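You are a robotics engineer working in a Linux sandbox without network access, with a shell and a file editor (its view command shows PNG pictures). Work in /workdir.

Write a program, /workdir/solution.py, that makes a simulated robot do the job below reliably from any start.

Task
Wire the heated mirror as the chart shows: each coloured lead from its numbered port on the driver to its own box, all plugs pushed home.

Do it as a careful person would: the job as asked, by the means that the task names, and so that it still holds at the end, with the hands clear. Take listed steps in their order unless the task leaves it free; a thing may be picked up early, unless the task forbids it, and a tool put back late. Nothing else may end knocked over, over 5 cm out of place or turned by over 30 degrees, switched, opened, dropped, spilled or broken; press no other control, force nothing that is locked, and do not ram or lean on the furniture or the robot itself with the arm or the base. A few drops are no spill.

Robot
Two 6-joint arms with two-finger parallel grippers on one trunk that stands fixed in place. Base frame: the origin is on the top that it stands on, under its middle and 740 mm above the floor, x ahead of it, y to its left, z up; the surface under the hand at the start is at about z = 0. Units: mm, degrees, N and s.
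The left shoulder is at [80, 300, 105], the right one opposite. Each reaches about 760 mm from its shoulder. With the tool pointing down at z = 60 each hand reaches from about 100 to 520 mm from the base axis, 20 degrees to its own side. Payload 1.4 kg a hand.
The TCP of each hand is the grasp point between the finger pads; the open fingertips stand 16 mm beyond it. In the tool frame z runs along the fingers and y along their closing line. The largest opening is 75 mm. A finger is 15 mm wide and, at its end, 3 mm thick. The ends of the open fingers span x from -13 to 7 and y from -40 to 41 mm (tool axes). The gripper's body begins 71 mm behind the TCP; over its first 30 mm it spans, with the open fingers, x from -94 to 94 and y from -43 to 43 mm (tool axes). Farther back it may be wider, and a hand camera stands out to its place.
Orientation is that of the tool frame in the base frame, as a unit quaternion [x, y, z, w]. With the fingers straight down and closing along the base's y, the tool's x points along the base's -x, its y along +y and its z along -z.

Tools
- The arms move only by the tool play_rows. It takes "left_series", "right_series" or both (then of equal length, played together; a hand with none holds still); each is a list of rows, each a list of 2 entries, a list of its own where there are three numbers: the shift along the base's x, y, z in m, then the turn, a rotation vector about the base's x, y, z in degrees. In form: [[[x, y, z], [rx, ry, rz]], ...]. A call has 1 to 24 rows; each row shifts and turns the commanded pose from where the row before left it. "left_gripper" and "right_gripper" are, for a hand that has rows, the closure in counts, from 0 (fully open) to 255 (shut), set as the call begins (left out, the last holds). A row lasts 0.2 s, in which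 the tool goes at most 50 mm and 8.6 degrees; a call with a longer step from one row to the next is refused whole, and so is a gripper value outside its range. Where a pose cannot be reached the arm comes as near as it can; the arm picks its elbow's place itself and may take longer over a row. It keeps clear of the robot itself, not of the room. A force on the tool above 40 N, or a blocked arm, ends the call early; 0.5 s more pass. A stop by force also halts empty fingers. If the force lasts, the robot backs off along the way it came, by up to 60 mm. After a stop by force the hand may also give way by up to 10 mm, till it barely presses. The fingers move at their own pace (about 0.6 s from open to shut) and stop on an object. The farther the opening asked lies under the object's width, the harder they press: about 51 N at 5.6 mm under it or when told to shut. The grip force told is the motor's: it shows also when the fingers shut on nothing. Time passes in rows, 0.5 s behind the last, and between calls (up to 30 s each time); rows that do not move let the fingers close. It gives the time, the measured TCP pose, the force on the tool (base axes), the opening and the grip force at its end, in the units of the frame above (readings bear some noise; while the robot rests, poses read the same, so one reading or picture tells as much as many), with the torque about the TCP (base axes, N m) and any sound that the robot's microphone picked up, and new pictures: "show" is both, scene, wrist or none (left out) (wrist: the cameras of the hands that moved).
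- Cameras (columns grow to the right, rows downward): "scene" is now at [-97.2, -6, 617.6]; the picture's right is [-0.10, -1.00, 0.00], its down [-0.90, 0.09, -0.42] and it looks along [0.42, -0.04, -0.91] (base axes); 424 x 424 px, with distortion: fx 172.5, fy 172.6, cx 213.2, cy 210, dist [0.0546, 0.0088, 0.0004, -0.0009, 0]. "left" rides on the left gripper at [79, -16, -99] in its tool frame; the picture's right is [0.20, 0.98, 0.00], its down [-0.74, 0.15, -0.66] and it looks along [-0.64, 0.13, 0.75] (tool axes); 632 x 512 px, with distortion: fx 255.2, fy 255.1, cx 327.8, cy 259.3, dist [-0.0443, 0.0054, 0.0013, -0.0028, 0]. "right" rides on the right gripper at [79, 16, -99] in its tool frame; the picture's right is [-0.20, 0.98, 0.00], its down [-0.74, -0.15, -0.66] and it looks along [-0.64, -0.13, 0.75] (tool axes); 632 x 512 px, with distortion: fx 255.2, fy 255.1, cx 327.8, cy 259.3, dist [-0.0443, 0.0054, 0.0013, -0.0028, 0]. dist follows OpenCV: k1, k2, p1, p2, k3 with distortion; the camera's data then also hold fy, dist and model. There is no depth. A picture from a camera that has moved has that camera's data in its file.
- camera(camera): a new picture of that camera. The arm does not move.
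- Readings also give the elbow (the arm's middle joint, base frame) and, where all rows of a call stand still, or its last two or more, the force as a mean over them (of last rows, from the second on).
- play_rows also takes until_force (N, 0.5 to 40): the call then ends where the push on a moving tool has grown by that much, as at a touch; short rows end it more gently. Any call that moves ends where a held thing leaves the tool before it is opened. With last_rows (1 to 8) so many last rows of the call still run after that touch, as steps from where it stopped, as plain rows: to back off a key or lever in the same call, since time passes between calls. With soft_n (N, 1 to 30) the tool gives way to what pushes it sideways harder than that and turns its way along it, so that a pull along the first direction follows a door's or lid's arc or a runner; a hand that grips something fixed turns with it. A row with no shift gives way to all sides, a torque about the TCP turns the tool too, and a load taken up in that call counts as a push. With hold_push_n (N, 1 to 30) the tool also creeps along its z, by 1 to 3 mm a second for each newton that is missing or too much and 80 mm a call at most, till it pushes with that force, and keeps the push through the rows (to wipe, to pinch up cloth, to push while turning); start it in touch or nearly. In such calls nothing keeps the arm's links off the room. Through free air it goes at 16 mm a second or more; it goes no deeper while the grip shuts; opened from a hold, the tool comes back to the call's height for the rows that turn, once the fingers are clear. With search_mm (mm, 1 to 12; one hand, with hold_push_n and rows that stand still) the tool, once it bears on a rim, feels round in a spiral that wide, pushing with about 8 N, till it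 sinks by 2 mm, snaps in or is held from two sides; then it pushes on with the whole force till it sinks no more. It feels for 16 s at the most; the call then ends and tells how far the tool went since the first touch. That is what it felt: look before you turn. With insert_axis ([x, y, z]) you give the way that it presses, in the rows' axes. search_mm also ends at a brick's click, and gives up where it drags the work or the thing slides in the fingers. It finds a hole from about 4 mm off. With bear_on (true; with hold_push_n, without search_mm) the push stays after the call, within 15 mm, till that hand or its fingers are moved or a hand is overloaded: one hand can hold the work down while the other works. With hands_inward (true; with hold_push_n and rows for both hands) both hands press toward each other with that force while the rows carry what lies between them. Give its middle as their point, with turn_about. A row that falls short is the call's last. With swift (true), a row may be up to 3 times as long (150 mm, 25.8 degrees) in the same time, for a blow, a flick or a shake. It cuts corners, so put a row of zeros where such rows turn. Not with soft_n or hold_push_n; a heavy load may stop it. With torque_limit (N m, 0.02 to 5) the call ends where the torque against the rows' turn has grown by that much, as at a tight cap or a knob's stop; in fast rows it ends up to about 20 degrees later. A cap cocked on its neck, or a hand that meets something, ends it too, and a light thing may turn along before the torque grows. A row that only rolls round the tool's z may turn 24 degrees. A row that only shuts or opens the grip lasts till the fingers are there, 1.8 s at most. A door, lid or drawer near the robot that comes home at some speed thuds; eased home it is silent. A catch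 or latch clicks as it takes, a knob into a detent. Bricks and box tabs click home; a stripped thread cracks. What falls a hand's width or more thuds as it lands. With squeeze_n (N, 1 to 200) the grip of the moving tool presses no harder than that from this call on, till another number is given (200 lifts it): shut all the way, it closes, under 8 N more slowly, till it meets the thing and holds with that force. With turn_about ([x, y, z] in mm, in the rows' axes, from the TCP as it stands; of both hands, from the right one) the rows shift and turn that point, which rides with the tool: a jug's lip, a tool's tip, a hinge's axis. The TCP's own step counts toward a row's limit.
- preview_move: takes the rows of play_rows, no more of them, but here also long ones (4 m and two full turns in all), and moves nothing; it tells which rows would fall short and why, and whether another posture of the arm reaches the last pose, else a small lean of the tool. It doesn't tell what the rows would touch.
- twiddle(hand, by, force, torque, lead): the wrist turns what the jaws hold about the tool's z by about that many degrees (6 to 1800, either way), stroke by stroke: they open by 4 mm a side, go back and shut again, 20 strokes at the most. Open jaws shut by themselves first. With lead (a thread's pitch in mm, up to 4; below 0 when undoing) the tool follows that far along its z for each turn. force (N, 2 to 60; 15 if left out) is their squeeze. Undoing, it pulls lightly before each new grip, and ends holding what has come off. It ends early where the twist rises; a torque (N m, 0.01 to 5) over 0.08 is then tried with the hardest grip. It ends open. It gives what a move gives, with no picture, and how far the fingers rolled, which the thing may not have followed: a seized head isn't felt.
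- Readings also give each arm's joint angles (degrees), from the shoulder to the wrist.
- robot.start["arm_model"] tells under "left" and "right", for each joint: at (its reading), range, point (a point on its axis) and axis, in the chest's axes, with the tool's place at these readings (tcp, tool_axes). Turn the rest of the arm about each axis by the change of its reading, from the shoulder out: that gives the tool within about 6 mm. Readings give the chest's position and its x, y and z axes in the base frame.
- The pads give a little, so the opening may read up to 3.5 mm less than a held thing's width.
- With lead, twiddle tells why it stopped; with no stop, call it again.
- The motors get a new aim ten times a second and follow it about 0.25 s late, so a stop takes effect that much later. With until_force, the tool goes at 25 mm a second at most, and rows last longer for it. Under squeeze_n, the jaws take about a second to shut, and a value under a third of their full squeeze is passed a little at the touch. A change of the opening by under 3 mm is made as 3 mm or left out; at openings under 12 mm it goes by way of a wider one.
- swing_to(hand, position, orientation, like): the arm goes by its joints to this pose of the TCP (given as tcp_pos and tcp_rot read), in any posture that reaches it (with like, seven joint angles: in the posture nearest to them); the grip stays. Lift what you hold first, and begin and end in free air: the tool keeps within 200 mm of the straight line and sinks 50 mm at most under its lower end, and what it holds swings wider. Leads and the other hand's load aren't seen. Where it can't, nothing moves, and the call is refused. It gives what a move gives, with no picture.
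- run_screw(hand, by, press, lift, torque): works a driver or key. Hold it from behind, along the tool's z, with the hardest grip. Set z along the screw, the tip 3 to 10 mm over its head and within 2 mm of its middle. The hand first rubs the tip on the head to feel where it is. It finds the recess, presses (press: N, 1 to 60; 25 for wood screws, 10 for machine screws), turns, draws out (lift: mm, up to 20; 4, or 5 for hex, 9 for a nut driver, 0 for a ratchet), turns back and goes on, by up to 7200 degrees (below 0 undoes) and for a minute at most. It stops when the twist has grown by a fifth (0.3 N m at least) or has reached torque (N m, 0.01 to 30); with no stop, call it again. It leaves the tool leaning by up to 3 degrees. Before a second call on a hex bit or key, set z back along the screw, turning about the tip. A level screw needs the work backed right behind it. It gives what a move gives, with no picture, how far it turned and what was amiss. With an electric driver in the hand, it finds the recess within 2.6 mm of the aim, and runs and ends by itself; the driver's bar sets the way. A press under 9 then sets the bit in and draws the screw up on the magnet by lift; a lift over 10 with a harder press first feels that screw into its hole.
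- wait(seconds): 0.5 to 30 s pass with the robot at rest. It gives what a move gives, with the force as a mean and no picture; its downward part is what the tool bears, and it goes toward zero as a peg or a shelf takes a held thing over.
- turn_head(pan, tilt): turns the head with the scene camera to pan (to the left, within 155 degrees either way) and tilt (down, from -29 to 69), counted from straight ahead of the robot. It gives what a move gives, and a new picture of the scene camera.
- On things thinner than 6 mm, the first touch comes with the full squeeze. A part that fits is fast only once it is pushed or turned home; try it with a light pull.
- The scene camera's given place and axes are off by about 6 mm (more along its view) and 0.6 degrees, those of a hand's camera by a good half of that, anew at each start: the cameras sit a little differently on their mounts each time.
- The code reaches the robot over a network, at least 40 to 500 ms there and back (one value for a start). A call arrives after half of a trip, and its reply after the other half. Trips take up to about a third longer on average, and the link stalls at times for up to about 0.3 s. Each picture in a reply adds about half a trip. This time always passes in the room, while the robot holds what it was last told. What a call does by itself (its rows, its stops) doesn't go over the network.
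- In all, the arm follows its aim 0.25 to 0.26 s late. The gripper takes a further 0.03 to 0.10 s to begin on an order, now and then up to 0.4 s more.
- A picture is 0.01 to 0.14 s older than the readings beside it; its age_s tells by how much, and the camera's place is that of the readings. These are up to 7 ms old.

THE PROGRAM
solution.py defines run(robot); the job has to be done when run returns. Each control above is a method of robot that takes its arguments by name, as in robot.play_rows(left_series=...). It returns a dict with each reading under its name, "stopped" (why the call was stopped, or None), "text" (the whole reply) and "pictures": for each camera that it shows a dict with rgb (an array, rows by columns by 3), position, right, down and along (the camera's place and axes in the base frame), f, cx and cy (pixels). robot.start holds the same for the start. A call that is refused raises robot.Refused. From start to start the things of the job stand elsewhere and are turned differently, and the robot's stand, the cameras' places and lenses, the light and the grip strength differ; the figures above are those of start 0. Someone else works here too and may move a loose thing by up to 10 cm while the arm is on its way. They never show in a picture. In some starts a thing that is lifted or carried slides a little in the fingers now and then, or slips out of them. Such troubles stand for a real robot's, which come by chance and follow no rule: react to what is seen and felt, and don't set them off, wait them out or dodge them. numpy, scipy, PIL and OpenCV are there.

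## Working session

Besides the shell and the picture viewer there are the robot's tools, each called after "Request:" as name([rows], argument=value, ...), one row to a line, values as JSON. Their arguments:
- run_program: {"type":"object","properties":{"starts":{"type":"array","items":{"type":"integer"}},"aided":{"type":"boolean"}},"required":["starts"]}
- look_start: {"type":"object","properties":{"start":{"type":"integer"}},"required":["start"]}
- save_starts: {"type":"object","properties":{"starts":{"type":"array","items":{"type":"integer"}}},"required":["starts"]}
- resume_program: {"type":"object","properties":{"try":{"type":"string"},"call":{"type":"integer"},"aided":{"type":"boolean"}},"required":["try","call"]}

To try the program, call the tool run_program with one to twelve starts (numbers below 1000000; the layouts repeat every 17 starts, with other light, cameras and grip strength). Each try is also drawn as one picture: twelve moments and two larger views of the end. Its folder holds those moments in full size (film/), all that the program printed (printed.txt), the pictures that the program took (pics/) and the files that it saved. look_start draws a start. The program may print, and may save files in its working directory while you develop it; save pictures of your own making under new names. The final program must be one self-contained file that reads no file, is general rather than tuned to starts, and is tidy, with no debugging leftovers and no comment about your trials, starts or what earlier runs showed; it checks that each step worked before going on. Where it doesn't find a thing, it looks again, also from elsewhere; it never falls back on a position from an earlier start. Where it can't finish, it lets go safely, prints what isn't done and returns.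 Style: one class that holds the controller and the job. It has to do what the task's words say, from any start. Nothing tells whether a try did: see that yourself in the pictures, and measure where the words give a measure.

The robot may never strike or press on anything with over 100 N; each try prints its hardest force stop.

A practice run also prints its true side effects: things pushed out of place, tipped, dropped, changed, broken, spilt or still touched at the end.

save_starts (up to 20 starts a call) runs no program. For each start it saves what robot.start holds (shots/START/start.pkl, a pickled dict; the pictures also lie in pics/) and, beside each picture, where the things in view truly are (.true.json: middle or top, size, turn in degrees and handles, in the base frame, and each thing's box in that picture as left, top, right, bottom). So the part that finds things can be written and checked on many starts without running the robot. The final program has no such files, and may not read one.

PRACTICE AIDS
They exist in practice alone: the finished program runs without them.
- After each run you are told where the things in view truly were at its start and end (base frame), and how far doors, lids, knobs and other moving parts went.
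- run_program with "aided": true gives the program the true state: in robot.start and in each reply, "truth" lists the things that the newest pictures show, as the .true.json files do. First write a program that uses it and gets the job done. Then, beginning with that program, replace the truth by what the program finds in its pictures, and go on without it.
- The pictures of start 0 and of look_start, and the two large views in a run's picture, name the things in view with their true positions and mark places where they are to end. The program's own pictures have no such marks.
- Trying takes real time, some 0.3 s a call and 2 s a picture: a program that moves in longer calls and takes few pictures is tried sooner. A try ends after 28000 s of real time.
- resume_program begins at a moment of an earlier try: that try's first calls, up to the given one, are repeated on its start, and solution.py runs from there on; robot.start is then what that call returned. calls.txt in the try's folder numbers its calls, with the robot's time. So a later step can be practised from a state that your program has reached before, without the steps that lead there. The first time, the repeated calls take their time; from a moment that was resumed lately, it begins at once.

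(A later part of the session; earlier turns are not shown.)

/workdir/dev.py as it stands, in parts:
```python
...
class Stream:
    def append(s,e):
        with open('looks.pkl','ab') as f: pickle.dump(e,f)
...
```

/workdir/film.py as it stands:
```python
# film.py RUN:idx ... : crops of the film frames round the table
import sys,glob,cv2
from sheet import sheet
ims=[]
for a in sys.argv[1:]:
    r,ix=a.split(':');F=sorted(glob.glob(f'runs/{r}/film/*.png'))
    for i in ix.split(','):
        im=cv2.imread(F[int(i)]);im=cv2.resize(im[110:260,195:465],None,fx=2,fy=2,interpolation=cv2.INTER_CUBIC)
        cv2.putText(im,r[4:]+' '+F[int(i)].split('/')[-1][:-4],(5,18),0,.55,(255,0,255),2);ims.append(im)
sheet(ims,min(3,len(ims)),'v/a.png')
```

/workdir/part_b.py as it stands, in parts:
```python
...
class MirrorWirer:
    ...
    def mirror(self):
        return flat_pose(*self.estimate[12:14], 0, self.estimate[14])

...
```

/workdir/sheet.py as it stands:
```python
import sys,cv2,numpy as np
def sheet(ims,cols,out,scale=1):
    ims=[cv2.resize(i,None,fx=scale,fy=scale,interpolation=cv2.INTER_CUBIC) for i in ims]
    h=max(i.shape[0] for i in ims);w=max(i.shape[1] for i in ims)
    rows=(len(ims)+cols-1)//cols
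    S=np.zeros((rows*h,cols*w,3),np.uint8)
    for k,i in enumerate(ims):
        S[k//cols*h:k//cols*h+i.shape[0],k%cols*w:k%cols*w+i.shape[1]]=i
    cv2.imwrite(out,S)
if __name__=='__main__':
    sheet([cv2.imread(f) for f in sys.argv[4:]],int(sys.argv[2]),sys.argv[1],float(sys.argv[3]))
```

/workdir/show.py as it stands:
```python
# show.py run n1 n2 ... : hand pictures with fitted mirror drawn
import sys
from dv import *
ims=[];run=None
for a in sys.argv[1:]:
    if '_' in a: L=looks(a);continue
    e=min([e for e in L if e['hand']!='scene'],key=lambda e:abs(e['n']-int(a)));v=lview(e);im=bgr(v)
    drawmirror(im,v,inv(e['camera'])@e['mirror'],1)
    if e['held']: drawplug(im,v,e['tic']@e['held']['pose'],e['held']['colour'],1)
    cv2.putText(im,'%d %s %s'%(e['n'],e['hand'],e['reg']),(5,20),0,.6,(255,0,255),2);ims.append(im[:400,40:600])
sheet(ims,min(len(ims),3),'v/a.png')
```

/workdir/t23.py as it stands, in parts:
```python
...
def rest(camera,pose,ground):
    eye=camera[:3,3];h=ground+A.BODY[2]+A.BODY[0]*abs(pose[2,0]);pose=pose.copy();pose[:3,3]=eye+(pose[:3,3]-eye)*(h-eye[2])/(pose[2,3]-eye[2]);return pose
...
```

```bash
cd /workdir
cat > t40.py <<'E'
import re,glob,sys,numpy as np
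np.set_printoptions(precision=1,suppress=True,linewidth=200)
def nums(s): return np.array([float(x) for x in re.findall(r'-?\d+\.?\d*',s)])
out=[]
for f in sorted(glob.glob('runs/%s*/trace.txt'%sys.argv[1])):
    L=open(f).read().split('\n');last=None
    for i,l in enumerate(L):
        w=l.split()
        if 'INSERT' in l: tag='%s %s %s%d'%(f[14:16].strip('/'),w[3][:3],w[4][0],int(w[5])%4);last=None
        if ' seek ' in l: fr=nums(re.search(r'\[(.*?)\]',l).group(1))
        if ' took ' in l: tk=l[l.index('held')+5:]
        m=re.search(r' at \[(.*?)\] true \[(.*?)\] (\d+) held (\[.*?\]|none)',l)
        if m: last=(nums(m.group(1)),nums(m.group(2)),int(m.group(3)),w[0])
        if ' push 14' in l and last:
            b,t,tilt,n=last;t=t-[2*('blu' in tag),0,0];rest=' '.join(L[i:i+40]);end=re.search(r'SEATED|FAILED| push 14 ',rest[25:]);seg=rest[:25+end.end()] if end else rest
            res=re.findall(r'push (\d+) snap',seg);nx=re.search(r' true \[(.*?)\]',seg)
            out.append((tag.split()[2][1],'%s n%s from y%d p%d| err %s pitch bel %.0f true %d | tipz %.1f tipy %.1f first %s -> %s %s'%(tag,n,fr[1],fr[3],b[:3]-t,b[4],90-tilt,t[2]-(23.5+4*('blu' in tag))*np.radians(90-tilt),t[1]+24*np.radians(b[5]),nums(tk)[-1:] ,'snap'+res[0] if res else 'no',nums(nx.group(1))[0] if nx else '')));last=None
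for _,s in sorted(out,key=lambda o:o[0]): print(re.sub(' +',' ',s).replace('[ ','[').replace(' ]',']'))
E
python3 t40.py 026; python3 show.py 026_start14 553 561 026_start12 672 674 684 026_start3 260
```

```text
0 yel l0 n571 from y47 p1| err [-4.7 -0. 3.9] pitch bel 0 true -3 | tipz 0.2 tipy -0.1 first [-1.5] -> snap14 
0 yel l0 n634 from y-68 p1| err [3.9 0.6 -2.8] pitch bel -3 true -1 | tipz 2.4 tipy -0.3 first [-1.5] -> no -11.2
0 yel l0 n651 from y-68 p1| err [4.6 0.6 -3.] pitch bel -2 true -1 | tipz 5.4 tipy -0.9 first [-1.5] -> no -12.2
0 yel l0 n663 from y-68 p1| err [7. 1.1 -4.9] pitch bel -2 true -1 | tipz 3.4 tipy -2.0 first [-1.5] -> snap19 -10.4
0 red r0 n1539 from y-292 p9| err [-2.4 0.3 1.7] pitch bel 0 true 1 | tipz 0.6 tipy -0.2 first [-1.1] -> snap19 -4.4
0 gre r0 n1612 from y-148 p2| err [-3.4 0.2 3.4] pitch bel 1 true 3 | tipz -3.2 tipy -0.3 first [0.5] -> no -10.1
0 gre r0 n1627 from y-148 p2| err [-3.9 -0.4 3.2] pitch bel 2 true 4 | tipz -0.6 tipy 0.9 first [0.5] -> snap14 
12 gre r0 n539 from y-49 p0| err [-0.8 -0.3 2.1] pitch bel -0 true -2 | tipz 0.8 tipy -0.2 first [-0.4] -> snap14 
12 gre r0 n596 from y68 p3| err [-2.4 -0.4 1.] pitch bel -1 true 0 | tipz 0.0 tipy 0.0 first [1.9] -> snap19 -3.8
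12 blu r0 n1051 from y48 p5| err [-1.2 0.8 -10.7] pitch bel -2 true -1 | tipz 11.5 tipy -0.6 first [-1.5] -> snap14 
12 blu r0 n1122 from y91 p8| err [0.6 -0.9 -7.] pitch bel -1 true 0 | tipz 8.0 tipy 1.3 first [-0.5] -> no -12.2
12 blu r0 n1145 from y91 p8| err [0.2 -1.1 -7.4] pitch bel -0 true 0 | tipz 11.0 tipy 1.3 first [-0.5] -> no -10.7
12 blu r0 n1161 from y91 p8| err [1.2 -0.8 -8.3] pitch bel -1 true 0 | tipz 8.0 tipy 0.5 first [-0.5] -> snap14 
12 yel r0 n1224 from y145 p8| err [0.3 0.9 -1.5] pitch bel -1 true 2 | tipz 2.2 tipy -0.6 first [2.3] -> no -10.9
12 yel r0 n1242 from y145 p8| err [2.2 -0.5 -3.7] pitch bel -4 true -2 | tipz 6.8 tipy 0.2 first [2.3] -> no -8.8
12 yel r0 n1286 from y157 p-3| err [0.7 0.3 -1.6] pitch bel -0 true -1 | tipz 2.4 tipy -0.2 first [-0.6] -> snap14 
14 gre r0 n62 from y-112 p4| err [-3.6 0.2 2.5] pitch bel -1 true 0 | tipz -1.0 tipy -0.3 first [1.6] -> snap19 -2.7
14 gre r0 n103 from y221 p5| err [2.4 -0.7 -3.3] pitch bel -3 true 1 | tipz 3.6 tipy 0.3 first [] -> snap19 -1.7
14 yel r0 n354 from y160 p4| err [-2.3 -0.5 2.8] pitch bel -1 true 0 | tipz -2.0 tipy 0.1 first [-1.1] -> no -10.5
14 yel r0 n388 from y160 p4| err [-2.3 -1. 2.6] pitch bel 0 true 1 | tipz 0.6 tipy 1.5 first [-1.1] -> snap14 
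14 yel r0 n417 from y-218 p19| err [0.2 -0.5 0.6] pitch bel -2 true 1 | tipz -0.4 tipy 1.0 first [0.4] -> snap14 
14 blu r0 n509 from y-96 p-11| err [-2.8 -1.2 0.3] pitch bel -0 true -3 | tipz 2.4 tipy 1.4 first [-2.1] -> snap24 -1.4
14 blu r0 n552 from y296 p0| err [9. 0.1 -8.2] pitch bel -0 true 6 | tipz 7.1 tipy -0.2 first [5.2] -> no -14.3
14 blu r0 n583 from y296 p0| err [9.7 -0.3 -8.4] pitch bel 0 true 6 | tipz 9.1 tipy 1.0 first [5.2] -> no -15.3
14 blu r0 n662 from y92 p-5| err [-0.7 0.1 0.2] pitch bel -0 true -1 | tipz 1.5 tipy -0.7 first [-1.6] -> no -2.3
14 red r0 n861 from y-313 p3| err [2.1 0.3 -1.2] pitch bel -2 true 3 | tipz 0.8 tipy -1.0 first [2.] -> snap19 -4.5
3 yel r0 n129 from y-219 p15| err [-0.3 0.2 -0.2] pitch bel -0 true 2 | tipz 1.2 tipy -0.2 first [0.4] -> snap19 -3.6
3 gre r0 n198 from y-149 p1| err [-1.2 0.7 2.8] pitch bel 0 true 2 | tipz -2.8 tipy -0.3 first [1.1] -> no -10.5
3 gre r0 n220 from y-149 p1| err [-1.1 0.7 2.6] pitch bel 1 true 2 | tipz 1.2 tipy -0.7 first [1.1] -> snap19 -5.2
3 gre r0 n260 from y222 p5| err [1.9 0.5 -1.1] pitch bel -1 true 5 | tipz -0.1 tipy 0.3 first [4.7] -> no -6.7
3 blu r0 n441 from y83 p-5| err [-0.9 0.4 0.] pitch bel 1 true 2 | tipz 0.0 tipy -0.3 first [1.1] -> no -4.0
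3 red r0 n694 from y-301 p4| err [-0.7 0.2 0.9] pitch bel -0 true 0 | tipz 1.0 tipy -0.7 first [-1.] -> snap14 
4 gre r0 n223 from y-154 p-12| err [0.2 -1. -1.] pitch bel -0 true 1 | tipz 1.6 tipy 0.7 first [0.3] -> snap19 -3.4
0 red l1 n1457 from y53 p5| err [-2.2 -1.7 -2.3] pitch bel 1 true -1 | tipz 4.4 tipy 0.9 first [0.3] -> no -4.3
3 yel l1 n76 from y113 p7| err [0. 1.6 2.5] pitch bel -0 true 4 | tipz -2.6 tipy -1.3 first [-0.3] -> no -8.7
3 yel l1 n94 from y113 p7| err [1.7 1.8 3.7] pitch bel -4 true 4 | tipz -3.6 tipy -1.3 first [-0.3] -> snap19 -3.2
3 blu r1 n368 from y33 p2| err [0.5 -0.6 1.9] pitch bel 0 true -4 | tipz 0.9 tipy 0.4 first [-3.7] -> snap24 -1.1
0 blu r3 n768 from y56 p22| err [-1.8 0.1 -1.9] pitch bel 0 true 6 | tipz 0.1 tipy -0.0 first [1.4] -> no -6.0
12 red l3 n676 from y-58 p24| err [-1.1 1.1 -1.8] pitch bel -9 true -3 | tipz 1.2 tipy -1.9 first [-4.3] -> no -3.1
12 red l3 n723 from y10 p0| err [-0.9 -0.5 -5.] pitch bel -0 true -2 | tipz 6.8 tipy 0.6 first [-2.7] -> no -4.4
14 red l3 n813 from y28 p10| err [1.3 -1.2 0.2] pitch bel -2 true 0 | tipz 0.0 tipy 0.8 first [-0.8] -> snap24 -5.5
3 red l3 n557 from y32 p11| err [1.5 -0.4 1.] pitch bel -1 true -1 | tipz 0.4 tipy 0.5 first [-1.7] -> no -4.6
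```

View /workdir/v/a.png

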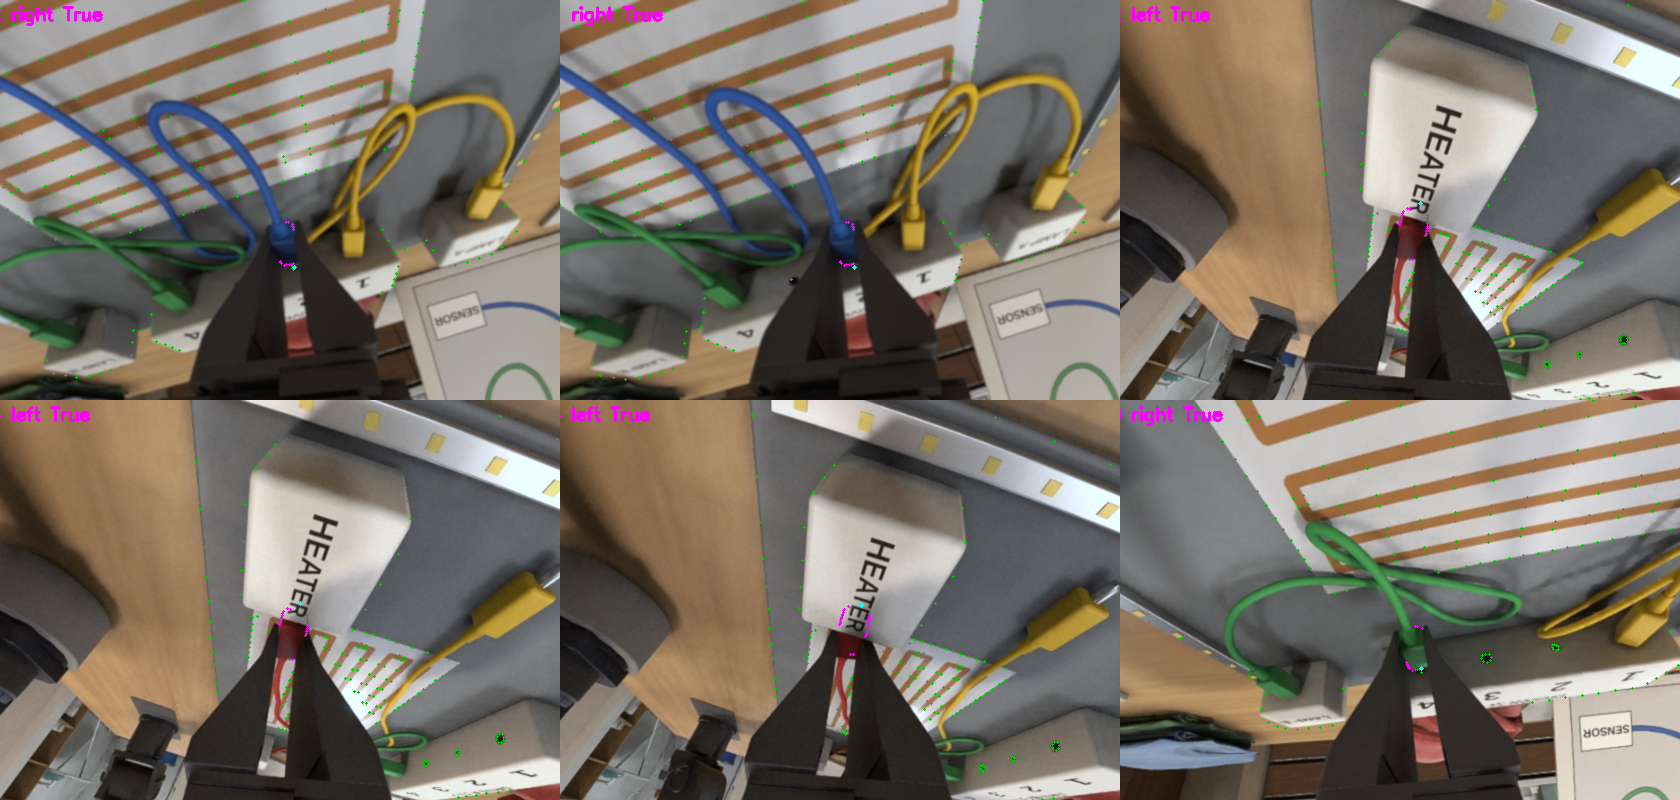

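```bash
cd /workdir && wc -l part_a.py part_b.py dev.py && cat part_a.py
```

```text
  652 part_a.py
  871 part_b.py
  100 dev.py
 1623 total
"""Wires the heated mirror as its chart shows.

Each plug is carried onto the mirror, laid down and taken again until a hand holds it the right way round
for its socket. The hand's camera then measures the mirror and the held plug and steers the pin into the hole.
Units: mm, degrees, N. Poses are 4 x 4 matrices.
"""
from collections import Counter
from itertools import product
from types import SimpleNamespace

import cv2
import numpy as np
from numpy.linalg import inv, norm
from scipy.optimize import linear_sum_assignment
from scipy.sparse.csgraph import connected_components, dijkstra
from scipy.spatial import ConvexHull, cKDTree
from scipy.spatial.transform import Rotation

# The mirror in its own frame: origin on the table under its middle, x toward the driver, z up.
GLASS_Z, BOX_TOP, BOARD_Z = 12.0, 53.0, 8.0
GLASS_HALF = (139.0, 199.0)
PAD = (-110.0, 20.0, 100.0)
TRACE_FIRST, TRACE_PITCH, TRACE_WIDTH, TRACE_TURN = 6.7, 12.97, 3.75, 87.85
BOXES = np.array([[[77.8, -90, GLASS_Z], [123.5, 90, 53]],
                  [[80, 132, GLASS_Z], [116, 178, 53]], [[80, -178, GLASS_Z], [116, -132, 53]],
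                  [[-107, 129.5, GLASS_Z], [-63, 179, 53]], [[-107, -179, GLASS_Z], [-63, -129.5, 53]]])
SOCKET_Z = 33.0
# Mouth (x, y), heading of a pin going in, radius of the hole.
SOCKETS = {'1': (77.8, 63, 0, 2.9), '2': (77.8, 21, 0, 2.0), '3': (77.8, -21, 0, 2.9), '4': (77.8, -63, 0, 2.9),
           'LAMP A': (80, 155, 0, 2.9), 'LAMP B': (80, -155, 0, 2.9),
           'HEATER': (-85, 129.5, 90, 2.9), 'SENSOR': (-85, -129.5, -90, 2.0)}

# A plug in its own frame: origin in the middle of its body, x along the pin.
BODY = np.array([14.0, 6.5, 6.5])
PIN_LENGTH = {'yellow': 9.5, 'red': 9.5, 'green': 9.5, 'blue': 13.5}
COLOURS = tuple(PIN_LENGTH)


def frame(rotation=None, place=(0, 0, 0)):
    pose = np.eye(4)
    if rotation is not None:
        pose[:3, :3] = rotation
    pose[:3, 3] = place
    return pose


def shifted(x=0.0, y=0.0, z=0.0):
    return frame(None, (x, y, z))


def turned(x=0.0, y=0.0, z=0.0):
    """The turn with this rotation vector."""
    return frame(cv2.Rodrigues(np.radians([x, y, z]).astype(float))[0])


def spun(axis, angles):
    """Turns about the x (0), y (1) or z (2) axis, for one angle or a stack of them."""
    first, second = (axis + 1) % 3, (axis + 2) % 3
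    poses = np.tile(np.eye(4), (*np.shape(angles), 1, 1))
    poses[..., first, first] = poses[..., second, second] = np.cos(np.radians(angles))
    poses[..., second, first] = np.sin(np.radians(angles))
    poses[..., first, second] = -poses[..., second, first]
    return poses


def flat_pose(x, y, z, heading):
    return shifted(x, y, z) @ turned(z=heading)


def turn_of(pose):
    return Rotation.from_matrix(pose[:3, :3]).as_rotvec(degrees=True)


def heading_of(vector):
    return np.degrees(np.arctan2(vector[1], vector[0]))


def wrapped(angle):
    return (angle + 180) % 360 - 180


def moved(pose, points):
    return np.asarray(points, float) @ pose[:3, :3].T + pose[:3, 3]


def points_of(poses, points):
    """Points given in each of a stack of poses."""
    return np.einsum('...ij,kj->...ki', poses[..., :3, :3], np.array(points, float)) + poses[..., None, :3, 3]


def unrolled(pose):
    """The pose turned about its x axis till its y axis lies level."""
    return flat_pose(*pose[:3, 3], heading_of(pose[:, 0])) @ turned(y=-np.degrees(np.arcsin(pose[2, 0])))


def socket_pose(name):
    x, y, heading, _ = SOCKETS[name]
    return flat_pose(x, y, SOCKET_Z, heading)


def box_corners(low, high):
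    return np.array(list(product(*zip(low, high))), float)


def hidden(solids, points, eye):
    """Which points the convex solids, each given by its faces' equations, hide from eye."""
    covered = np.zeros(len(points), bool)
    for faces in solids:
        outside, rate = points @ faces[:, :3].T + faces[:, 3], (eye - points) @ faces[:, :3].T
        crossing = -outside / np.where(np.abs(rate) < 1e-9, 1e-9, rate)
        enter, leave = np.where(rate < 0, crossing, 0).max(1), np.where(rate < 0, 1, crossing).min(1)
        covered |= leave > np.maximum(enter, 0)
    return covered


# ---------------------------------------------------------------- arms

SIDES = {'left': 1, 'right': -1}
UPPER_ARM, FOREARM, FOREARM_BEND, WRIST_LINK = 264.0, 252.2, 13.76, 74.0
WRIST_TO_TCP = np.array([44.0, 0.0, 166.2])
JOINT_STIFFNESS = np.array([70.0, 70, 70, 11.5, 11.5, 11.5])  # N m per radian
JOINT_LIMITS = np.array([[-130, -80, 35, -88, -80, -118], [130, 110, 170, 88, 80, 118]])
# The room that the robot keeps round its hand, as balls in the tool's frame: x, y, z, radius.
HAND_BALLS = np.array([(0, 0, -10, 25), (-20, 0, -90, 50)] + [(x, side * y, z, radius) for x, y, z, radius in (
    (8, 42, 34, 12), (-50, 67, -54, 12), (-110, 46, -90, 15), (9, 56, -76, 14), (90, 33, -91, 14), (-84, 77, -156, 18))
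    for side in (1, -1)], float)
BALL_RADII = np.r_[HAND_BALLS[:, 3], 37, 40, 30, 30, 35, 80]
BASE_RADIUS = 60.0


def arm_base(hand):
    return np.array([60.0, 300.0 * SIDES[hand], 105.0])


def links_of(hand, joints):
    """The poses of the elbow, the wrist and the tool, for one set of joint angles or a stack of them."""
    heading, shoulder, bend, pitch, swing, roll = np.moveaxis(joints, -1, 0)
    elbow = shifted(*arm_base(hand)) @ spun(2, heading) @ shifted(20) @ spun(1, shoulder) @ shifted(z=UPPER_ARM)
    wrist = elbow @ spun(1, bend - FOREARM_BEND) @ shifted(z=FOREARM) @ spun(1, pitch + FOREARM_BEND - 90)
    tool = wrist @ shifted(WRIST_LINK) @ spun(2, swing) @ spun(0, -roll) @ spun(1, 90) @ shifted(*WRIST_TO_TCP)
    return elbow, wrist, tool


def tool_pose(hand, joints):
    return links_of(hand, joints)[2]


def joints_for(hand, poses):
    """The inverse of tool_pose, for one pose or a stack of them."""
    axes = np.moveaxis(poses[..., :3, :3], (-2, -1), (0, 1))
    x, y, z = np.moveaxis(poses[..., :3, 3] - poses[..., :3, :3] @ WRIST_TO_TCP - arm_base(hand), -1, 0)
    heading = np.arctan2(y, x)
    out = np.cos(heading) * axes[0] + np.sin(heading) * axes[1]
    across = np.cos(heading) * axes[1] - np.sin(heading) * axes[0]
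    swing, dip = np.arcsin(np.clip(across[2], -1, 1)), np.arctan2(-axes[2, 2], out[2])
    along = np.cos(dip) * out[1] - np.sin(dip) * axes[2, 1]
    roll = np.arctan2(-np.sin(dip) * out[1] - np.cos(dip) * axes[2, 1],
                      np.cos(swing) * across[1] - np.sin(swing) * along)
    reach, rise = np.hypot(x, y) - 20 - WRIST_LINK * np.cos(dip), z + WRIST_LINK * np.sin(dip)
    span = np.hypot(reach, rise)
    lift = np.arccos(np.clip((UPPER_ARM ** 2 + span ** 2 - FOREARM ** 2) / (2 * UPPER_ARM * span), -1, 1))
    bend = np.arccos(np.clip((span ** 2 - UPPER_ARM ** 2 - FOREARM ** 2) / (2 * UPPER_ARM * FOREARM), -1, 1))
    shoulder, elbow = np.arctan2(reach, rise) - lift, bend + np.radians(FOREARM_BEND)
    return np.degrees(np.stack([heading, shoulder, elbow, dip - shoulder - elbow + np.pi / 2, swing, roll], -1))


def loaded(hand, joints, point, force):
    """The joints' aims at which the soft arm stays as it is and puts a pure force on a point of the tool."""
    nudged = joints[..., None, :] + np.r_[np.zeros((1, 6)), np.eye(6) / 10]
    places = points_of(tool_pose(hand, nudged), [point])[..., 0, :]
    levers = (places[..., 1:, :] - places[..., :1, :]) / np.radians(0.1) / 1000
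    return joints + np.degrees((levers * force[..., None, :]).sum(-1) / JOINT_STIFFNESS)


def room_in(joints):
    """How many degrees each joint keeps from its limits."""
    return np.minimum(joints - JOINT_LIMITS[0], JOINT_LIMITS[1] - joints)


def arm_balls(hand, joints):
    """The centres of the balls round the hand and the forearm. BALL_RADII go with them."""
    elbow, wrist, tool = links_of(hand, joints)
    forearm = np.linspace(wrist[..., :3, 3], elbow[..., :3, 3], 5, axis=-2)
    return np.concatenate([points_of(tool, HAND_BALLS[:, :3]), points_of(wrist, [(37, 0, 0)]), forearm], -2)


def base_clearance(hand, tools):
    """How far the hand keeps from its own arm's base at these poses."""
    balls = points_of(tools, HAND_BALLS[:, :3]) - arm_base(hand)
    balls[..., 2] = np.maximum(balls[..., 2], 0)
    return (norm(balls, axis=-1) - HAND_BALLS[:, 3]).min(-1) - BASE_RADIUS


# ---------------------------------------------------------------- pictures

def make_view(picture):
    """A picture with its lens and its read pose, white-balanced."""
    rgb = cv2.GaussianBlur(picture['rgb'].astype(np.float32), (0, 0), 0.6) + 4
    some = rgb[::4, ::4].reshape(-1, 3)
    some = some[(some[:, 1] > 70) & (some.max(1) < 245)]
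    chroma = np.log(some / some[:, 1:2])
    grey = np.array([0.08, 0, -0.12])
    for width in (0.16, 0.1):
        near = norm(chroma - grey, axis=1) < width
        if near.sum() > 200:
            grey = np.median(chroma[near], axis=0)
    axes = Rotation.from_matrix(np.array([picture['right'], picture['down'], picture['along']]).T).as_matrix()
    return SimpleNamespace(rgb=rgb / np.exp(grey).astype(np.float32), pose=frame(axes, picture['position']),
                           f=np.array([picture['f'], picture.get('fy', picture['f'])]),
                           c=np.array([picture['cx'], picture['cy']]),
                           dist=np.array(picture.get('dist', np.zeros(5)), float), masks={}, blinds=[])


def project(view, points):
    """Pixels of points given in the camera's frame."""
    depth = np.maximum(points[..., 2], 1e-3)
    x, y = points[..., 0] / depth, points[..., 1] / depth
    r = np.minimum(x * x + y * y, 5)
    k1, k2, p1, p2, k3 = view.dist
    gain = 1 + r * (k1 + r * (k2 + r * k3))
    bent = [x * gain + 2 * p1 * x * y + p2 * (r + 2 * x * x), y * gain + p1 * (r + 2 * y * y) + 2 * p2 * x * y]
    return np.clip(np.stack(bent, -1) * view.f + view.c, -3000, 3000)


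def rays_of(view, camera, pixels):
    matrix = np.array([[view.f[0], 0, view.c[0]], [0, view.f[1], view.c[1]], [0, 0, 1]])
    flat = cv2.undistortPoints(np.array(pixels, float).reshape(-1, 1, 2), matrix, view.dist).reshape(-1, 2)
    return np.c_[flat, np.ones(len(flat))] @ camera[:3, :3].T


def on_plane(view, camera, pixels, height):
    """Where the rays of these pixels meet a level plane; nan for rays that do not go down."""
    rays = rays_of(view, camera, pixels)
    drop = np.where(rays[:, 2] < -0.15, rays[:, 2], np.nan)
    return camera[:3, 3] + rays * ((height - camera[2, 3]) / drop)[:, None]


def sample(image, pixels, outside=0.0):
    pixels = np.asarray(pixels, np.float32)
    grid = pixels if pixels.ndim == 3 else pixels[None]
    values = cv2.remap(image, grid[..., 0], grid[..., 1], cv2.INTER_LINEAR, borderValue=(outside,) * 3)
    return values if pixels.ndim == 3 else values[0]


def colour_mask(view, colour):
    """How much each pixel has a lead's colour, 0 to 1. Grey, wood and copper give 0."""
    if colour not in view.masks:
        a, b = np.log(view.rgb[..., 0] / view.rgb[..., 1]), np.log(view.rgb[..., 2] / view.rgb[..., 1])
        off_wood = 0.8 * a + 0.6 * b
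        amount = {'red': np.minimum(off_wood / 0.7, (0.35 - b) / 0.2),
                  'green': np.minimum(-a / 0.55, (0.15 - b) / 0.45),
                  'yellow': np.minimum(-off_wood / 0.38, (a + 0.25) / 0.25),
                  'blue': np.minimum(b / 0.45, (0.1 - a) / 0.35)}[colour]
        lit = np.clip((view.rgb.max(2) - 22) / 20, 0, 1)
        view.masks[colour] = np.clip((amount - 0.15) / 0.7, 0, 1) * lit
    return view.masks[colour]


def colour_strength(view, colour):
    """A lead's colour as a linear mix of the channels, so that its edges lie true whatever is behind them."""
    mix = {'red': (0.46, -1, 0.54), 'blue': (-0.4, -0.6, 1)}.get(colour, (-0.46, 1, -0.54))
    return np.maximum(view.rgb @ np.array(mix, np.float32), 0)


# ---------------------------------------------------------------- fitting outlines to pictures
# An outline has a row for each edge sample: point, direction of the edge, direction in which the image
# rises across it, and the image's channel.

def edge_samples(start, end, rising, channel, count):
    start, end = np.array(start, float), np.array(end, float)
    along = (end - start) / norm(end - start)
    return [[*(start + part * (end - start)), *along, *rising, channel] for part in (np.arange(count) + 0.5) / count]


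def rounded_box_outline(low, high, fillet, eye, spacing):
    """The silhouette of a box with rounded edges as seen from eye."""
    low, high = np.array(low) + fillet, np.array(high) - fillet
    parts = []
    for axis in range(3):
        first, second = (axis + 1) % 3, (axis + 2) % 3
        count = int(np.ceil((high[axis] - low[axis]) / spacing))
        for a, b in ((-1, -1), (-1, 1), (1, -1), (1, 1)):
            points = np.zeros((count, 3))
            points[:, axis] = low[axis] + (np.arange(count) + 0.5) / count * (high[axis] - low[axis])
            points[:, first], points[:, second] = (high if a > 0 else low)[first], (high if b > 0 else low)[second]
            out = np.zeros(3)
            out[first], out[second] = eye[second] - points[0, second], points[0, first] - eye[first]
            out *= np.sign(out[first] * a + out[second] * b) / (norm(out) + 1e-9)
            if min(out[first] * a, out[second] * b) > 0:
                parts.append(np.c_[points + fillet * out, np.tile([*np.eye(3)[axis], *-out, 0], (count, 1))])
    return np.concatenate(parts) if parts else np.zeros((0, 10))


def find_edges(view, image, outline, pose, reach):
    """Seeks each sample's edge within reach pixels. Gives the points, their pixels, normals and weights."""
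    seen = moved(pose, outline[:, :3])
    pixels = project(view, seen)
    along = project(view, seen + outline[:, 3:6] @ pose[:3, :3].T) - pixels
    rising = project(view, seen + outline[:, 6:9] @ pose[:3, :3].T) - pixels
    normals = along[:, ::-1] * [-1, 1] / (norm(along, axis=1)[:, None] + 1e-9)
    spread = (normals * rising).sum(1)
    inside = ((pixels > 4) & (pixels < np.array(image.shape[1::-1]) - 5)).all(1)
    use = inside & (seen[:, 2] > 30) & (np.abs(spread) > 0.12)
    if not use.any():
        return np.zeros((0, 3)), np.zeros((0, 2)), np.zeros((0, 2)), np.zeros(0)
    pixels, normals = pixels[use], normals[use] * np.sign(spread[use])[:, None]
    steps = np.arange(-reach - 1.5, reach + 1.6, 0.5)
    rows = np.arange(len(pixels))
    profile = sample(image, pixels[:, None] + steps[None, :, None] * normals[:, None])
    if profile.ndim == 3:
        profile = profile[rows, :, outline[use, 9].astype(int)]
    slope = profile[:, 4:] - profile[:, :-4]
    before, middle, after, steps = slope[:, :-2], slope[:, 1:-1], slope[:, 2:], steps[3:-3]
    peaks = np.where((middle >= before) & (middle > after), middle, 0)
    best = (np.minimum(peaks, 0.3) * np.exp(-0.5 * (steps / reach) ** 2)).argmax(1)
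    a, b, c = before[rows, best], middle[rows, best], after[rows, best]
    offset = steps[best] + 0.5 * np.clip(0.5 * (a - c) / np.minimum(a - 2 * b + c, -1e-6), -1, 1)
< truncated lines 323-387 >
...-------------------- the mirror

def mirror_markings():
    """The pad's border and traces, the holes and the glass's rim. Channel 0 is brightness, 1 is orangeness."""
    near, far, half = PAD
    z, w = GLASS_Z, TRACE_WIDTH / 2
    rows = edge_samples((far, -half, z), (far, half, z), (-1, 0, 0), 0, 30)
    rows += edge_samples((near, -half, z), (near, half, z), (1, 0, 0), 0, 30)
    for side in (1, -1):
        rows += edge_samples((near, side * half, z), (far, side * half, z), (0, -side, 0), 0, 26)
        rim_x, rim_y = side * GLASS_HALF[0], side * GLASS_HALF[1]
        rows += edge_samples((rim_x, -190, z), (rim_x, 190, z), (side, 0, 0), 1, 20)
        rows += edge_samples((-130, rim_y, z + 2), (130, rim_y, z + 2), (0, side, 0), 1, 14)
        for index in range(9):
            x = TRACE_FIRST - index * TRACE_PITCH
            rows += edge_samples((x + side * w, -82, z), (x + side * w, 82, z), (-side, 0, 0), 1, 12)
            y = TRACE_TURN * (1 if index % 2 else -1) + side * w
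            if index < 8:
                rows += edge_samples((x - 3, y, z), (x - TRACE_PITCH + 3, y, z), (0, -side, 0), 1, 2)
    for name, (_, _, _, radius) in SOCKETS.items():
        pose = socket_pose(name)
        for angle in np.arange(8) * np.pi / 4:
            out = pose[:3, :3] @ [0, np.cos(angle), np.sin(angle)]
            rows.append([*(pose[:3, 3] + radius * out), *np.cross(pose[:3, 0], out), *out, 0])
    return np.array(rows)


MARKINGS = mirror_markings()
BOX_SOLIDS = [ConvexHull(box_corners(low + 1.2, high - 1.2)).equations for low, high in BOXES]


def mirror_outline(view, pose):
    """The mirror's edges but for those that its boxes, the grippers or the leads cover."""
    eye = inv(pose)[:3, 3]
    boxes = np.concatenate([rounded_box_outline(low - [0, 0, 8], high, 3.0, eye, 12) for low, high in BOXES])
    outline = np.r_[MARKINGS, boxes[boxes[:, 2] > GLASS_Z + 3]]
    points = moved(pose, outline[:, :3])
    leads = cv2.dilate(np.max([colour_mask(view, colour) for colour in COLOURS], axis=0), np.ones((5, 5)))
    return outline[~hidden(BOX_SOLIDS, outline[:, :3], eye) & ~hidden(view.blinds, points, np.zeros(3))
                   & (sample(leads, project(view, points)) < 0.5)]


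def mirror_image(view):
    red, blue = view.rgb[..., 0], view.rgb[..., 2]
    return np.dstack([np.log(view.rgb.mean(2) + 4), 2.5 * (red - blue) / (red + blue + 8)])


def fit_mirror(view, guess, spread):
    """Fits the mirror's pose in the camera's frame, sought up to spread mm round the guess."""
    image, outline, doubt = mirror_image(view), mirror_outline(view, guess), np.array([25, 25, 15, 5, 5, 5])
    offsets = np.arange(-spread, spread + 0.1, 6.5)
    starts = [guess @ shifted(x, y) for x in offsets for y in offsets if x or y]
    rough = [fit_outline(view, image, outline[::2], start, (8, 5, 3), doubt) for start in starts]
    starts = [guess] + [fit.pose for fit in sorted(rough, key=lambda fit: -fit.good)[:3]]
    fits = [fit_outline(view, image, outline, start, (6, 4, 3, 2), doubt) for start in starts]
    pose = max(fits, key=lambda fit: fit.good).pose
    return fit_outline(view, image, mirror_outline(view, pose), pose, (2, 1.5), doubt)


def spot_mirror(view):
    """The mirror's rough pose in the base frame, from a wide picture, and how well it matches, up to 1."""
    step = 5.0
    x, y = np.meshgrid(np.arange(-150, 760, step), np.arange(-760, 760, step), indexing='ij')
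    rgb = sample(view.rgb, project(view, moved(inv(view.pose), np.dstack([x, y, np.full_like(x, GLASS_Z + 5)]))), 90)
    wood = np.clip((rgb[..., 0] - rgb[..., 2]) / (0.25 * (rgb[..., 0] + rgb[..., 2])), 0, 1)
    light = rgb.mean(2) / np.median(rgb.mean(2)[wood > 0.7])
    seen = np.dstack([wood, np.clip(light, 0.6, 1.3) * (1 - wood) + wood]).astype(np.float32)
    offsets = np.arange(-280, 281, step)
    grid = np.dstack([*np.meshgrid(offsets, offsets, indexing='ij'), np.zeros((len(offsets),) * 2)])
    best = (0.0, None)
    for heading in range(-60, 61, 3):
        u, v, _ = np.moveaxis(moved(turned(z=-heading), grid), -1, 0)
        glass = (np.abs(u) < GLASS_HALF[0]) & (np.abs(v) < GLASS_HALF[1])
        white = (u > PAD[0]) & (u < PAD[1]) & (np.abs(v) < PAD[2])
        for low, high in BOXES:
            white |= (u > low[0]) & (u < high[0] + 20) & (v > low[1]) & (v < high[1])
        near = (np.abs(u) < GLASS_HALF[0] + 30) & (np.abs(v) < GLASS_HALF[1] + 30)
        template = np.dstack([~glass, np.where(white, 1.3, np.where(glass, 0.6, 1.0))]).astype(np.float32)
        template = (template - template[near].mean(0)) * near[..., None]
        match = cv2.matchTemplate(seen, template, cv2.TM_CCORR) / (template ** 2).sum()
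        _, score, _, (column, row) = cv2.minMaxLoc(match)
        if score > best[0]:
            best = (score, np.array([x[row, 0] + 280, y[0, column] + 280, heading]))
    return best[1], best[0]


# ---------------------------------------------------------------- plugs

BODY_CORNERS = box_corners(0.4 - BODY, BODY - 0.4)
ROUND = np.array([[0, np.cos(angle), np.sin(angle)] for angle in np.arange(8) * np.pi / 4])


def taper(start, end, start_radius, end_radius):
    return np.r_[ROUND * start_radius + [start, 0, 0], ROUND * end_radius + [end, 0, 0]]


TAIL = taper(-BODY[0], -BODY[0] - 20, 3.6, 1.9)


def covered(view, pose, solid, pixels, margin):
    """Which pixels lie within margin of a convex solid's picture."""
    hull = cv2.convexHull(project(view, moved(pose, solid)).astype(np.float32))
    return np.array([cv2.pointPolygonTest(hull, (float(u), float(v)), True) > -margin for u, v in pixels], bool)


def plug_outline(view, pose, colour):
    """The silhouette of a plug's body but for what its tail, its pin or the gripper covers."""
    outline = rounded_box_outline(0.45 - BODY, BODY - 0.45, 1.2, inv(pose)[:3, 3], 1.5)
    pixels = project(view, moved(pose, outline[:, :3]))
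    unseen = covered(view, pose, TAIL, pixels, 1.0) | hidden(view.blinds, moved(pose, outline[:, :3]), np.zeros(3))
    if inv(pose)[0, 3] > BODY[0]:
        unseen |= covered(view, pose, taper(BODY[0], BODY[0] + PIN_LENGTH[colour], 2.7, 2.7), pixels, 1.0)
    return outline[~unseen]


def fit_plug(view, colour, guess, doubt, reaches=(5, 4, 3, 2, 1.5)):
    """Fits a plug's pose in the camera's frame."""
    strength = colour_strength(view, colour)
    level = np.median(sample(strength, project(view, moved(guess, BODY_CORNERS * 0.4))))
    image = 0.4 * np.minimum(strength / max(level, 12), 1.5)
    doubt = np.array(doubt, float)
    rough = fit_outline(view, image, plug_outline(view, guess, colour), guess, reaches[:-2], doubt).pose
    return fit_outline(view, image, plug_outline(view, rough, colour), rough, reaches[-2:], doubt, guess)


def plug_likeness(view, colour, pose, slack):
    """How well a plug's shape at this pose matches the colour mask, and the best shift of it in pixels."""
    solids = [project(view, moved(pose, solid)) for solid in (BODY_CORNERS, TAIL)]
    pin = project(view, moved(pose, taper(BODY[0] + 2, BODY[0] + 12, 3, 3)))
    low = np.floor(np.concatenate(solids + [pin]).min(0)) - 4
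    size = (np.ceil(np.concatenate(solids + [pin]).max(0)) + 4 - low).astype(int)
    if size.max() > 260:
        return -1.0, np.zeros(2)

    def drawn(points):
        corners = cv2.convexHull(np.round((points - low) * 8).astype(np.int32))
        return cv2.fillConvexPoly(np.zeros(size[::-1], np.uint8), corners, 255, cv2.LINE_8, 3) > 0

    body, tail = drawn(solids[0]), drawn(solids[1])
    shape = body | tail
    rim = (cv2.dilate(body.astype(np.uint8), np.ones((7, 7))) > 0) | drawn(pin)
    template = (shape - 0.6 * (rim & ~shape)).astype(np.float32)
    patch = cv2.warpAffine(colour_mask(view, colour), np.array([[1, 0, slack - low[0]], [0, 1, slack - low[1]]]),
                           tuple(int(side) + 2 * slack for side in size))
    match = cv2.matchTemplate(patch, template, cv2.TM_CCORR)
    _, best, _, place = cv2.minMaxLoc(match)
    return (2 * best - shape.sum()) / body.sum(), np.array(place) - slack


def resting(view, pose, ground):
    """A plug's pose, moved along the line of sight till the plug rests on the ground."""
    eye, height = view.camera[:3, 3], ground + 1.3 + (BODY - 1.3) @ np.abs(pose[2, :3])
    return frame(pose[:3, :3], eye + (pose[:3, 3] - eye) * (height - eye[2]) / (pose[2, 3] - eye[2]))


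def fit_lying(view, colour, guess, ground, doubt):
    """Fits a plug that rests on the ground, where its cord may have tipped or rolled it. Poses are in the base frame."""
    plugs = []
    for roll in (0, 30, -30):
        pose = unrolled(guess) @ turned(x=roll)
        for _ in range(3):
            pose = resting(view, pose if roll else unrolled(pose), ground)
            fit = fit_plug(view, colour, inv(view.camera) @ pose, (8, 8, doubt, 15 if roll else 2, 6, 15))
            pose = view.camera @ fit.pose
        plugs.append(SimpleNamespace(pose=unrolled(resting(view, pose, ground) if roll else pose),
                                     share=fit.share - (0.05 if roll else 0),
                                     likeness=plug_likeness(view, colour, fit.pose, 1)[0]))
        if plugs[0].share > 0.75 and plugs[0].likeness > 0.5:
            break
    return max(plugs, key=lambda plug: plug.share + plug.likeness)


def find_plugs(view, colour, grounds):
    """The plugs of a colour that lie in view, best first.

    grounds(view, pixel) lists the heights of what may be under a plug there, each with how far it may be off.
    """
    camera, mask = view.camera, colour_mask(view, colour)
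    depth = cv2.GaussianBlur(cv2.distanceTransform((mask > 0.5).astype(np.uint8), cv2.DIST_L2, 5), (0, 0), 1.0)
    rows, columns = np.nonzero((depth >= cv2.dilate(depth, np.ones((5, 5)))) & (depth > 1.8))
    if not len(rows):
        return []
    peaks = np.c_[columns, rows].astype(float)
    places = on_plane(view, camera, peaks, GLASS_Z + 4)
    distances = norm(places - camera[:3, 3], axis=1)
    radii = depth[rows, columns] * moved(inv(camera), places)[:, 2] / view.f[0]
    order = [i for i in np.argsort(distances - 20 * radii) if 3.6 < radii[i] < 16 and distances[i] < 480]
    plugs, tried = [], []
    for index in order:
        if len(tried) >= 10 or any(norm(places[index] - other) < 12 for other in tried):
            continue
        tried.append(places[index])
        for ground, doubt in grounds(view, peaks[index]):
            place = on_plane(view, camera, peaks[index], ground + BODY[2])[0]
            slack = int(2 + 7 * view.f[0] / distances[index])
            tries = [(*plug_likeness(view, colour, inv(camera) @ flat_pose(*place, heading), slack), heading)
                     for heading in range(0, 360, 12)]
            likeness, offset, heading = max(tries, key=lambda item: item[0])
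            if likeness > 0.05:
                place = on_plane(view, camera, peaks[index] + offset, ground + BODY[2])[0]
                plugs.append(fit_lying(view, colour, flat_pose(*place, heading), ground, doubt))
    plugs = sorted((plug for plug in plugs if plug.share > 0.5 and plug.likeness > 0.4),
                   key=lambda plug: -plug.share - plug.likeness)
    return [plug for i, plug in enumerate(plugs) if not any(in_line(view, plug.pose, other.pose) for other in plugs[:i])]


def in_line(view, pose, other):
    """Whether two plugs' places are the same as seen from the camera."""
    eye = view.camera[:3, 3]
    return norm(np.cross(other[:3, 3] - eye, pose[:3, 3] - eye)) < 13 * norm(pose[:3, 3] - eye)


def spot_plugs(view, colour):
    """Rough places of small blobs of a colour within the arms' reach, from a wide picture, best first."""
    mask = colour_mask(view, colour)
    blobs = cv2.GaussianBlur(mask, (0, 0), 1.3) - 1.5 * cv2.GaussianBlur(mask, (0, 0), 6)
    rows, columns = np.nonzero((blobs >= cv2.dilate(blobs, np.ones((5, 5)))) & (blobs > 0.08))
    order = np.argsort(-blobs[rows, columns])
    places = on_plane(view, view.pose, np.c_[columns, rows][order], 15) if len(order) else []
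    return [place[:2] for place in places if -50 < place[0] < 470 and abs(place[1]) < 850]


# ---------------------------------------------------------------- the chart
# It is drawn as a map of the mirror. Where the lines meet its labels, in port spacings to the right and down:

CHART_LABELS = {'LAMP A': (-3.8, 0), '1': (-1.5, 0), '2': (-0.5, 0), '3': (0.5, 0), '4': (1.5, 0), 'LAMP B': (3.8, 0),
                'HEATER': (-2.9, 4.3), 'SENSOR': (2.9, 4.3)}
LINE_TINTS = {'yellow': (0.24, -0.97), 'red': (1.0, 0.0), 'green': (-0.77, -0.64), 'blue': (-0.45, 0.89)}


def drawn_lines(view, colour):
    """The two end pixels of each thin line of a colour on a white ground, longest first."""
    ground = cv2.medianBlur(np.clip(view.rgb, 0, 255).astype(np.uint8), 11).astype(np.float32) + 1
    white = (ground.min(2) > 0.8 * ground.max(2)) & (ground.min(2) > 60)
    tint = cv2.GaussianBlur(np.log(view.rgb / ground), (0, 0), 0.7)
    tint, shade = tint[..., ::2] - tint[..., 1:2], -tint.min(2)
    amount = tint @ np.array(LINE_TINTS[colour])
    drawn = (amount > 0.05) & (amount > 0.85 * norm(tint, axis=2)) & (shade > 0.08) & (amount > 0.25 * shade)
    points = np.argwhere(drawn & white)[:, ::-1]
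    if len(points) < 12:
        return []
    tree = cKDTree(points)
    graph = tree.sparse_distance_matrix(tree, 9.0).tocsr()
    _, labels = connected_components(graph)
    lines = []
    for label in np.nonzero(np.bincount(labels) >= 20)[0]:
        ends = [np.argmax(labels == label)]
        for _ in range(2):
            lengths = np.where(labels == label, dijkstra(graph, indices=ends[-1]), 0)
            ends.append(lengths.argmax())
        lines.append((amount[points[labels == label, 1], points[labels == label, 0]].sum(), points[ends[1:]]))
    return [ends for _, ends in sorted(lines, key=lambda line: -line[0])[:5]]


def read_chart(view):
    """Each colour's port and box, or None if no four lines in the picture fit the chart's labels."""
    names = list(CHART_LABELS)
    anchors = np.c_[list(CHART_LABELS.values()), np.ones(8)]
    best, wiring = 0.22, None
    for lines in product(*(drawn_lines(view, colour) for colour in COLOURS)):
        rays = rays_of(view, view.pose, np.concatenate(lines))
        ends = -rays[:, 1:] / (rays @ [0.95, 0, -0.3])[:, None]
        order = np.argsort(ends[:, 1])
        order = np.r_[sorted(order[:6], key=lambda i: ends[i, 0]), sorted(order[6:], key=lambda i: ends[i, 0])]
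        mapping = np.linalg.lstsq(np.c_[ends[order], np.ones(8)], anchors, rcond=None)[0]
        miss = np.sqrt(((np.c_[ends[order], np.ones(8)] @ mapping - anchors) ** 2).sum(1).mean())
        joined = {colour: sorted(names[i] for i in np.nonzero(order // 2 == index)[0])
                  for index, colour in enumerate(COLOURS)}
        if miss < best and all(port.isdigit() and not box.isdigit() for port, box in joined.values()):
            best, wiring = miss, joined
    return wiring
```

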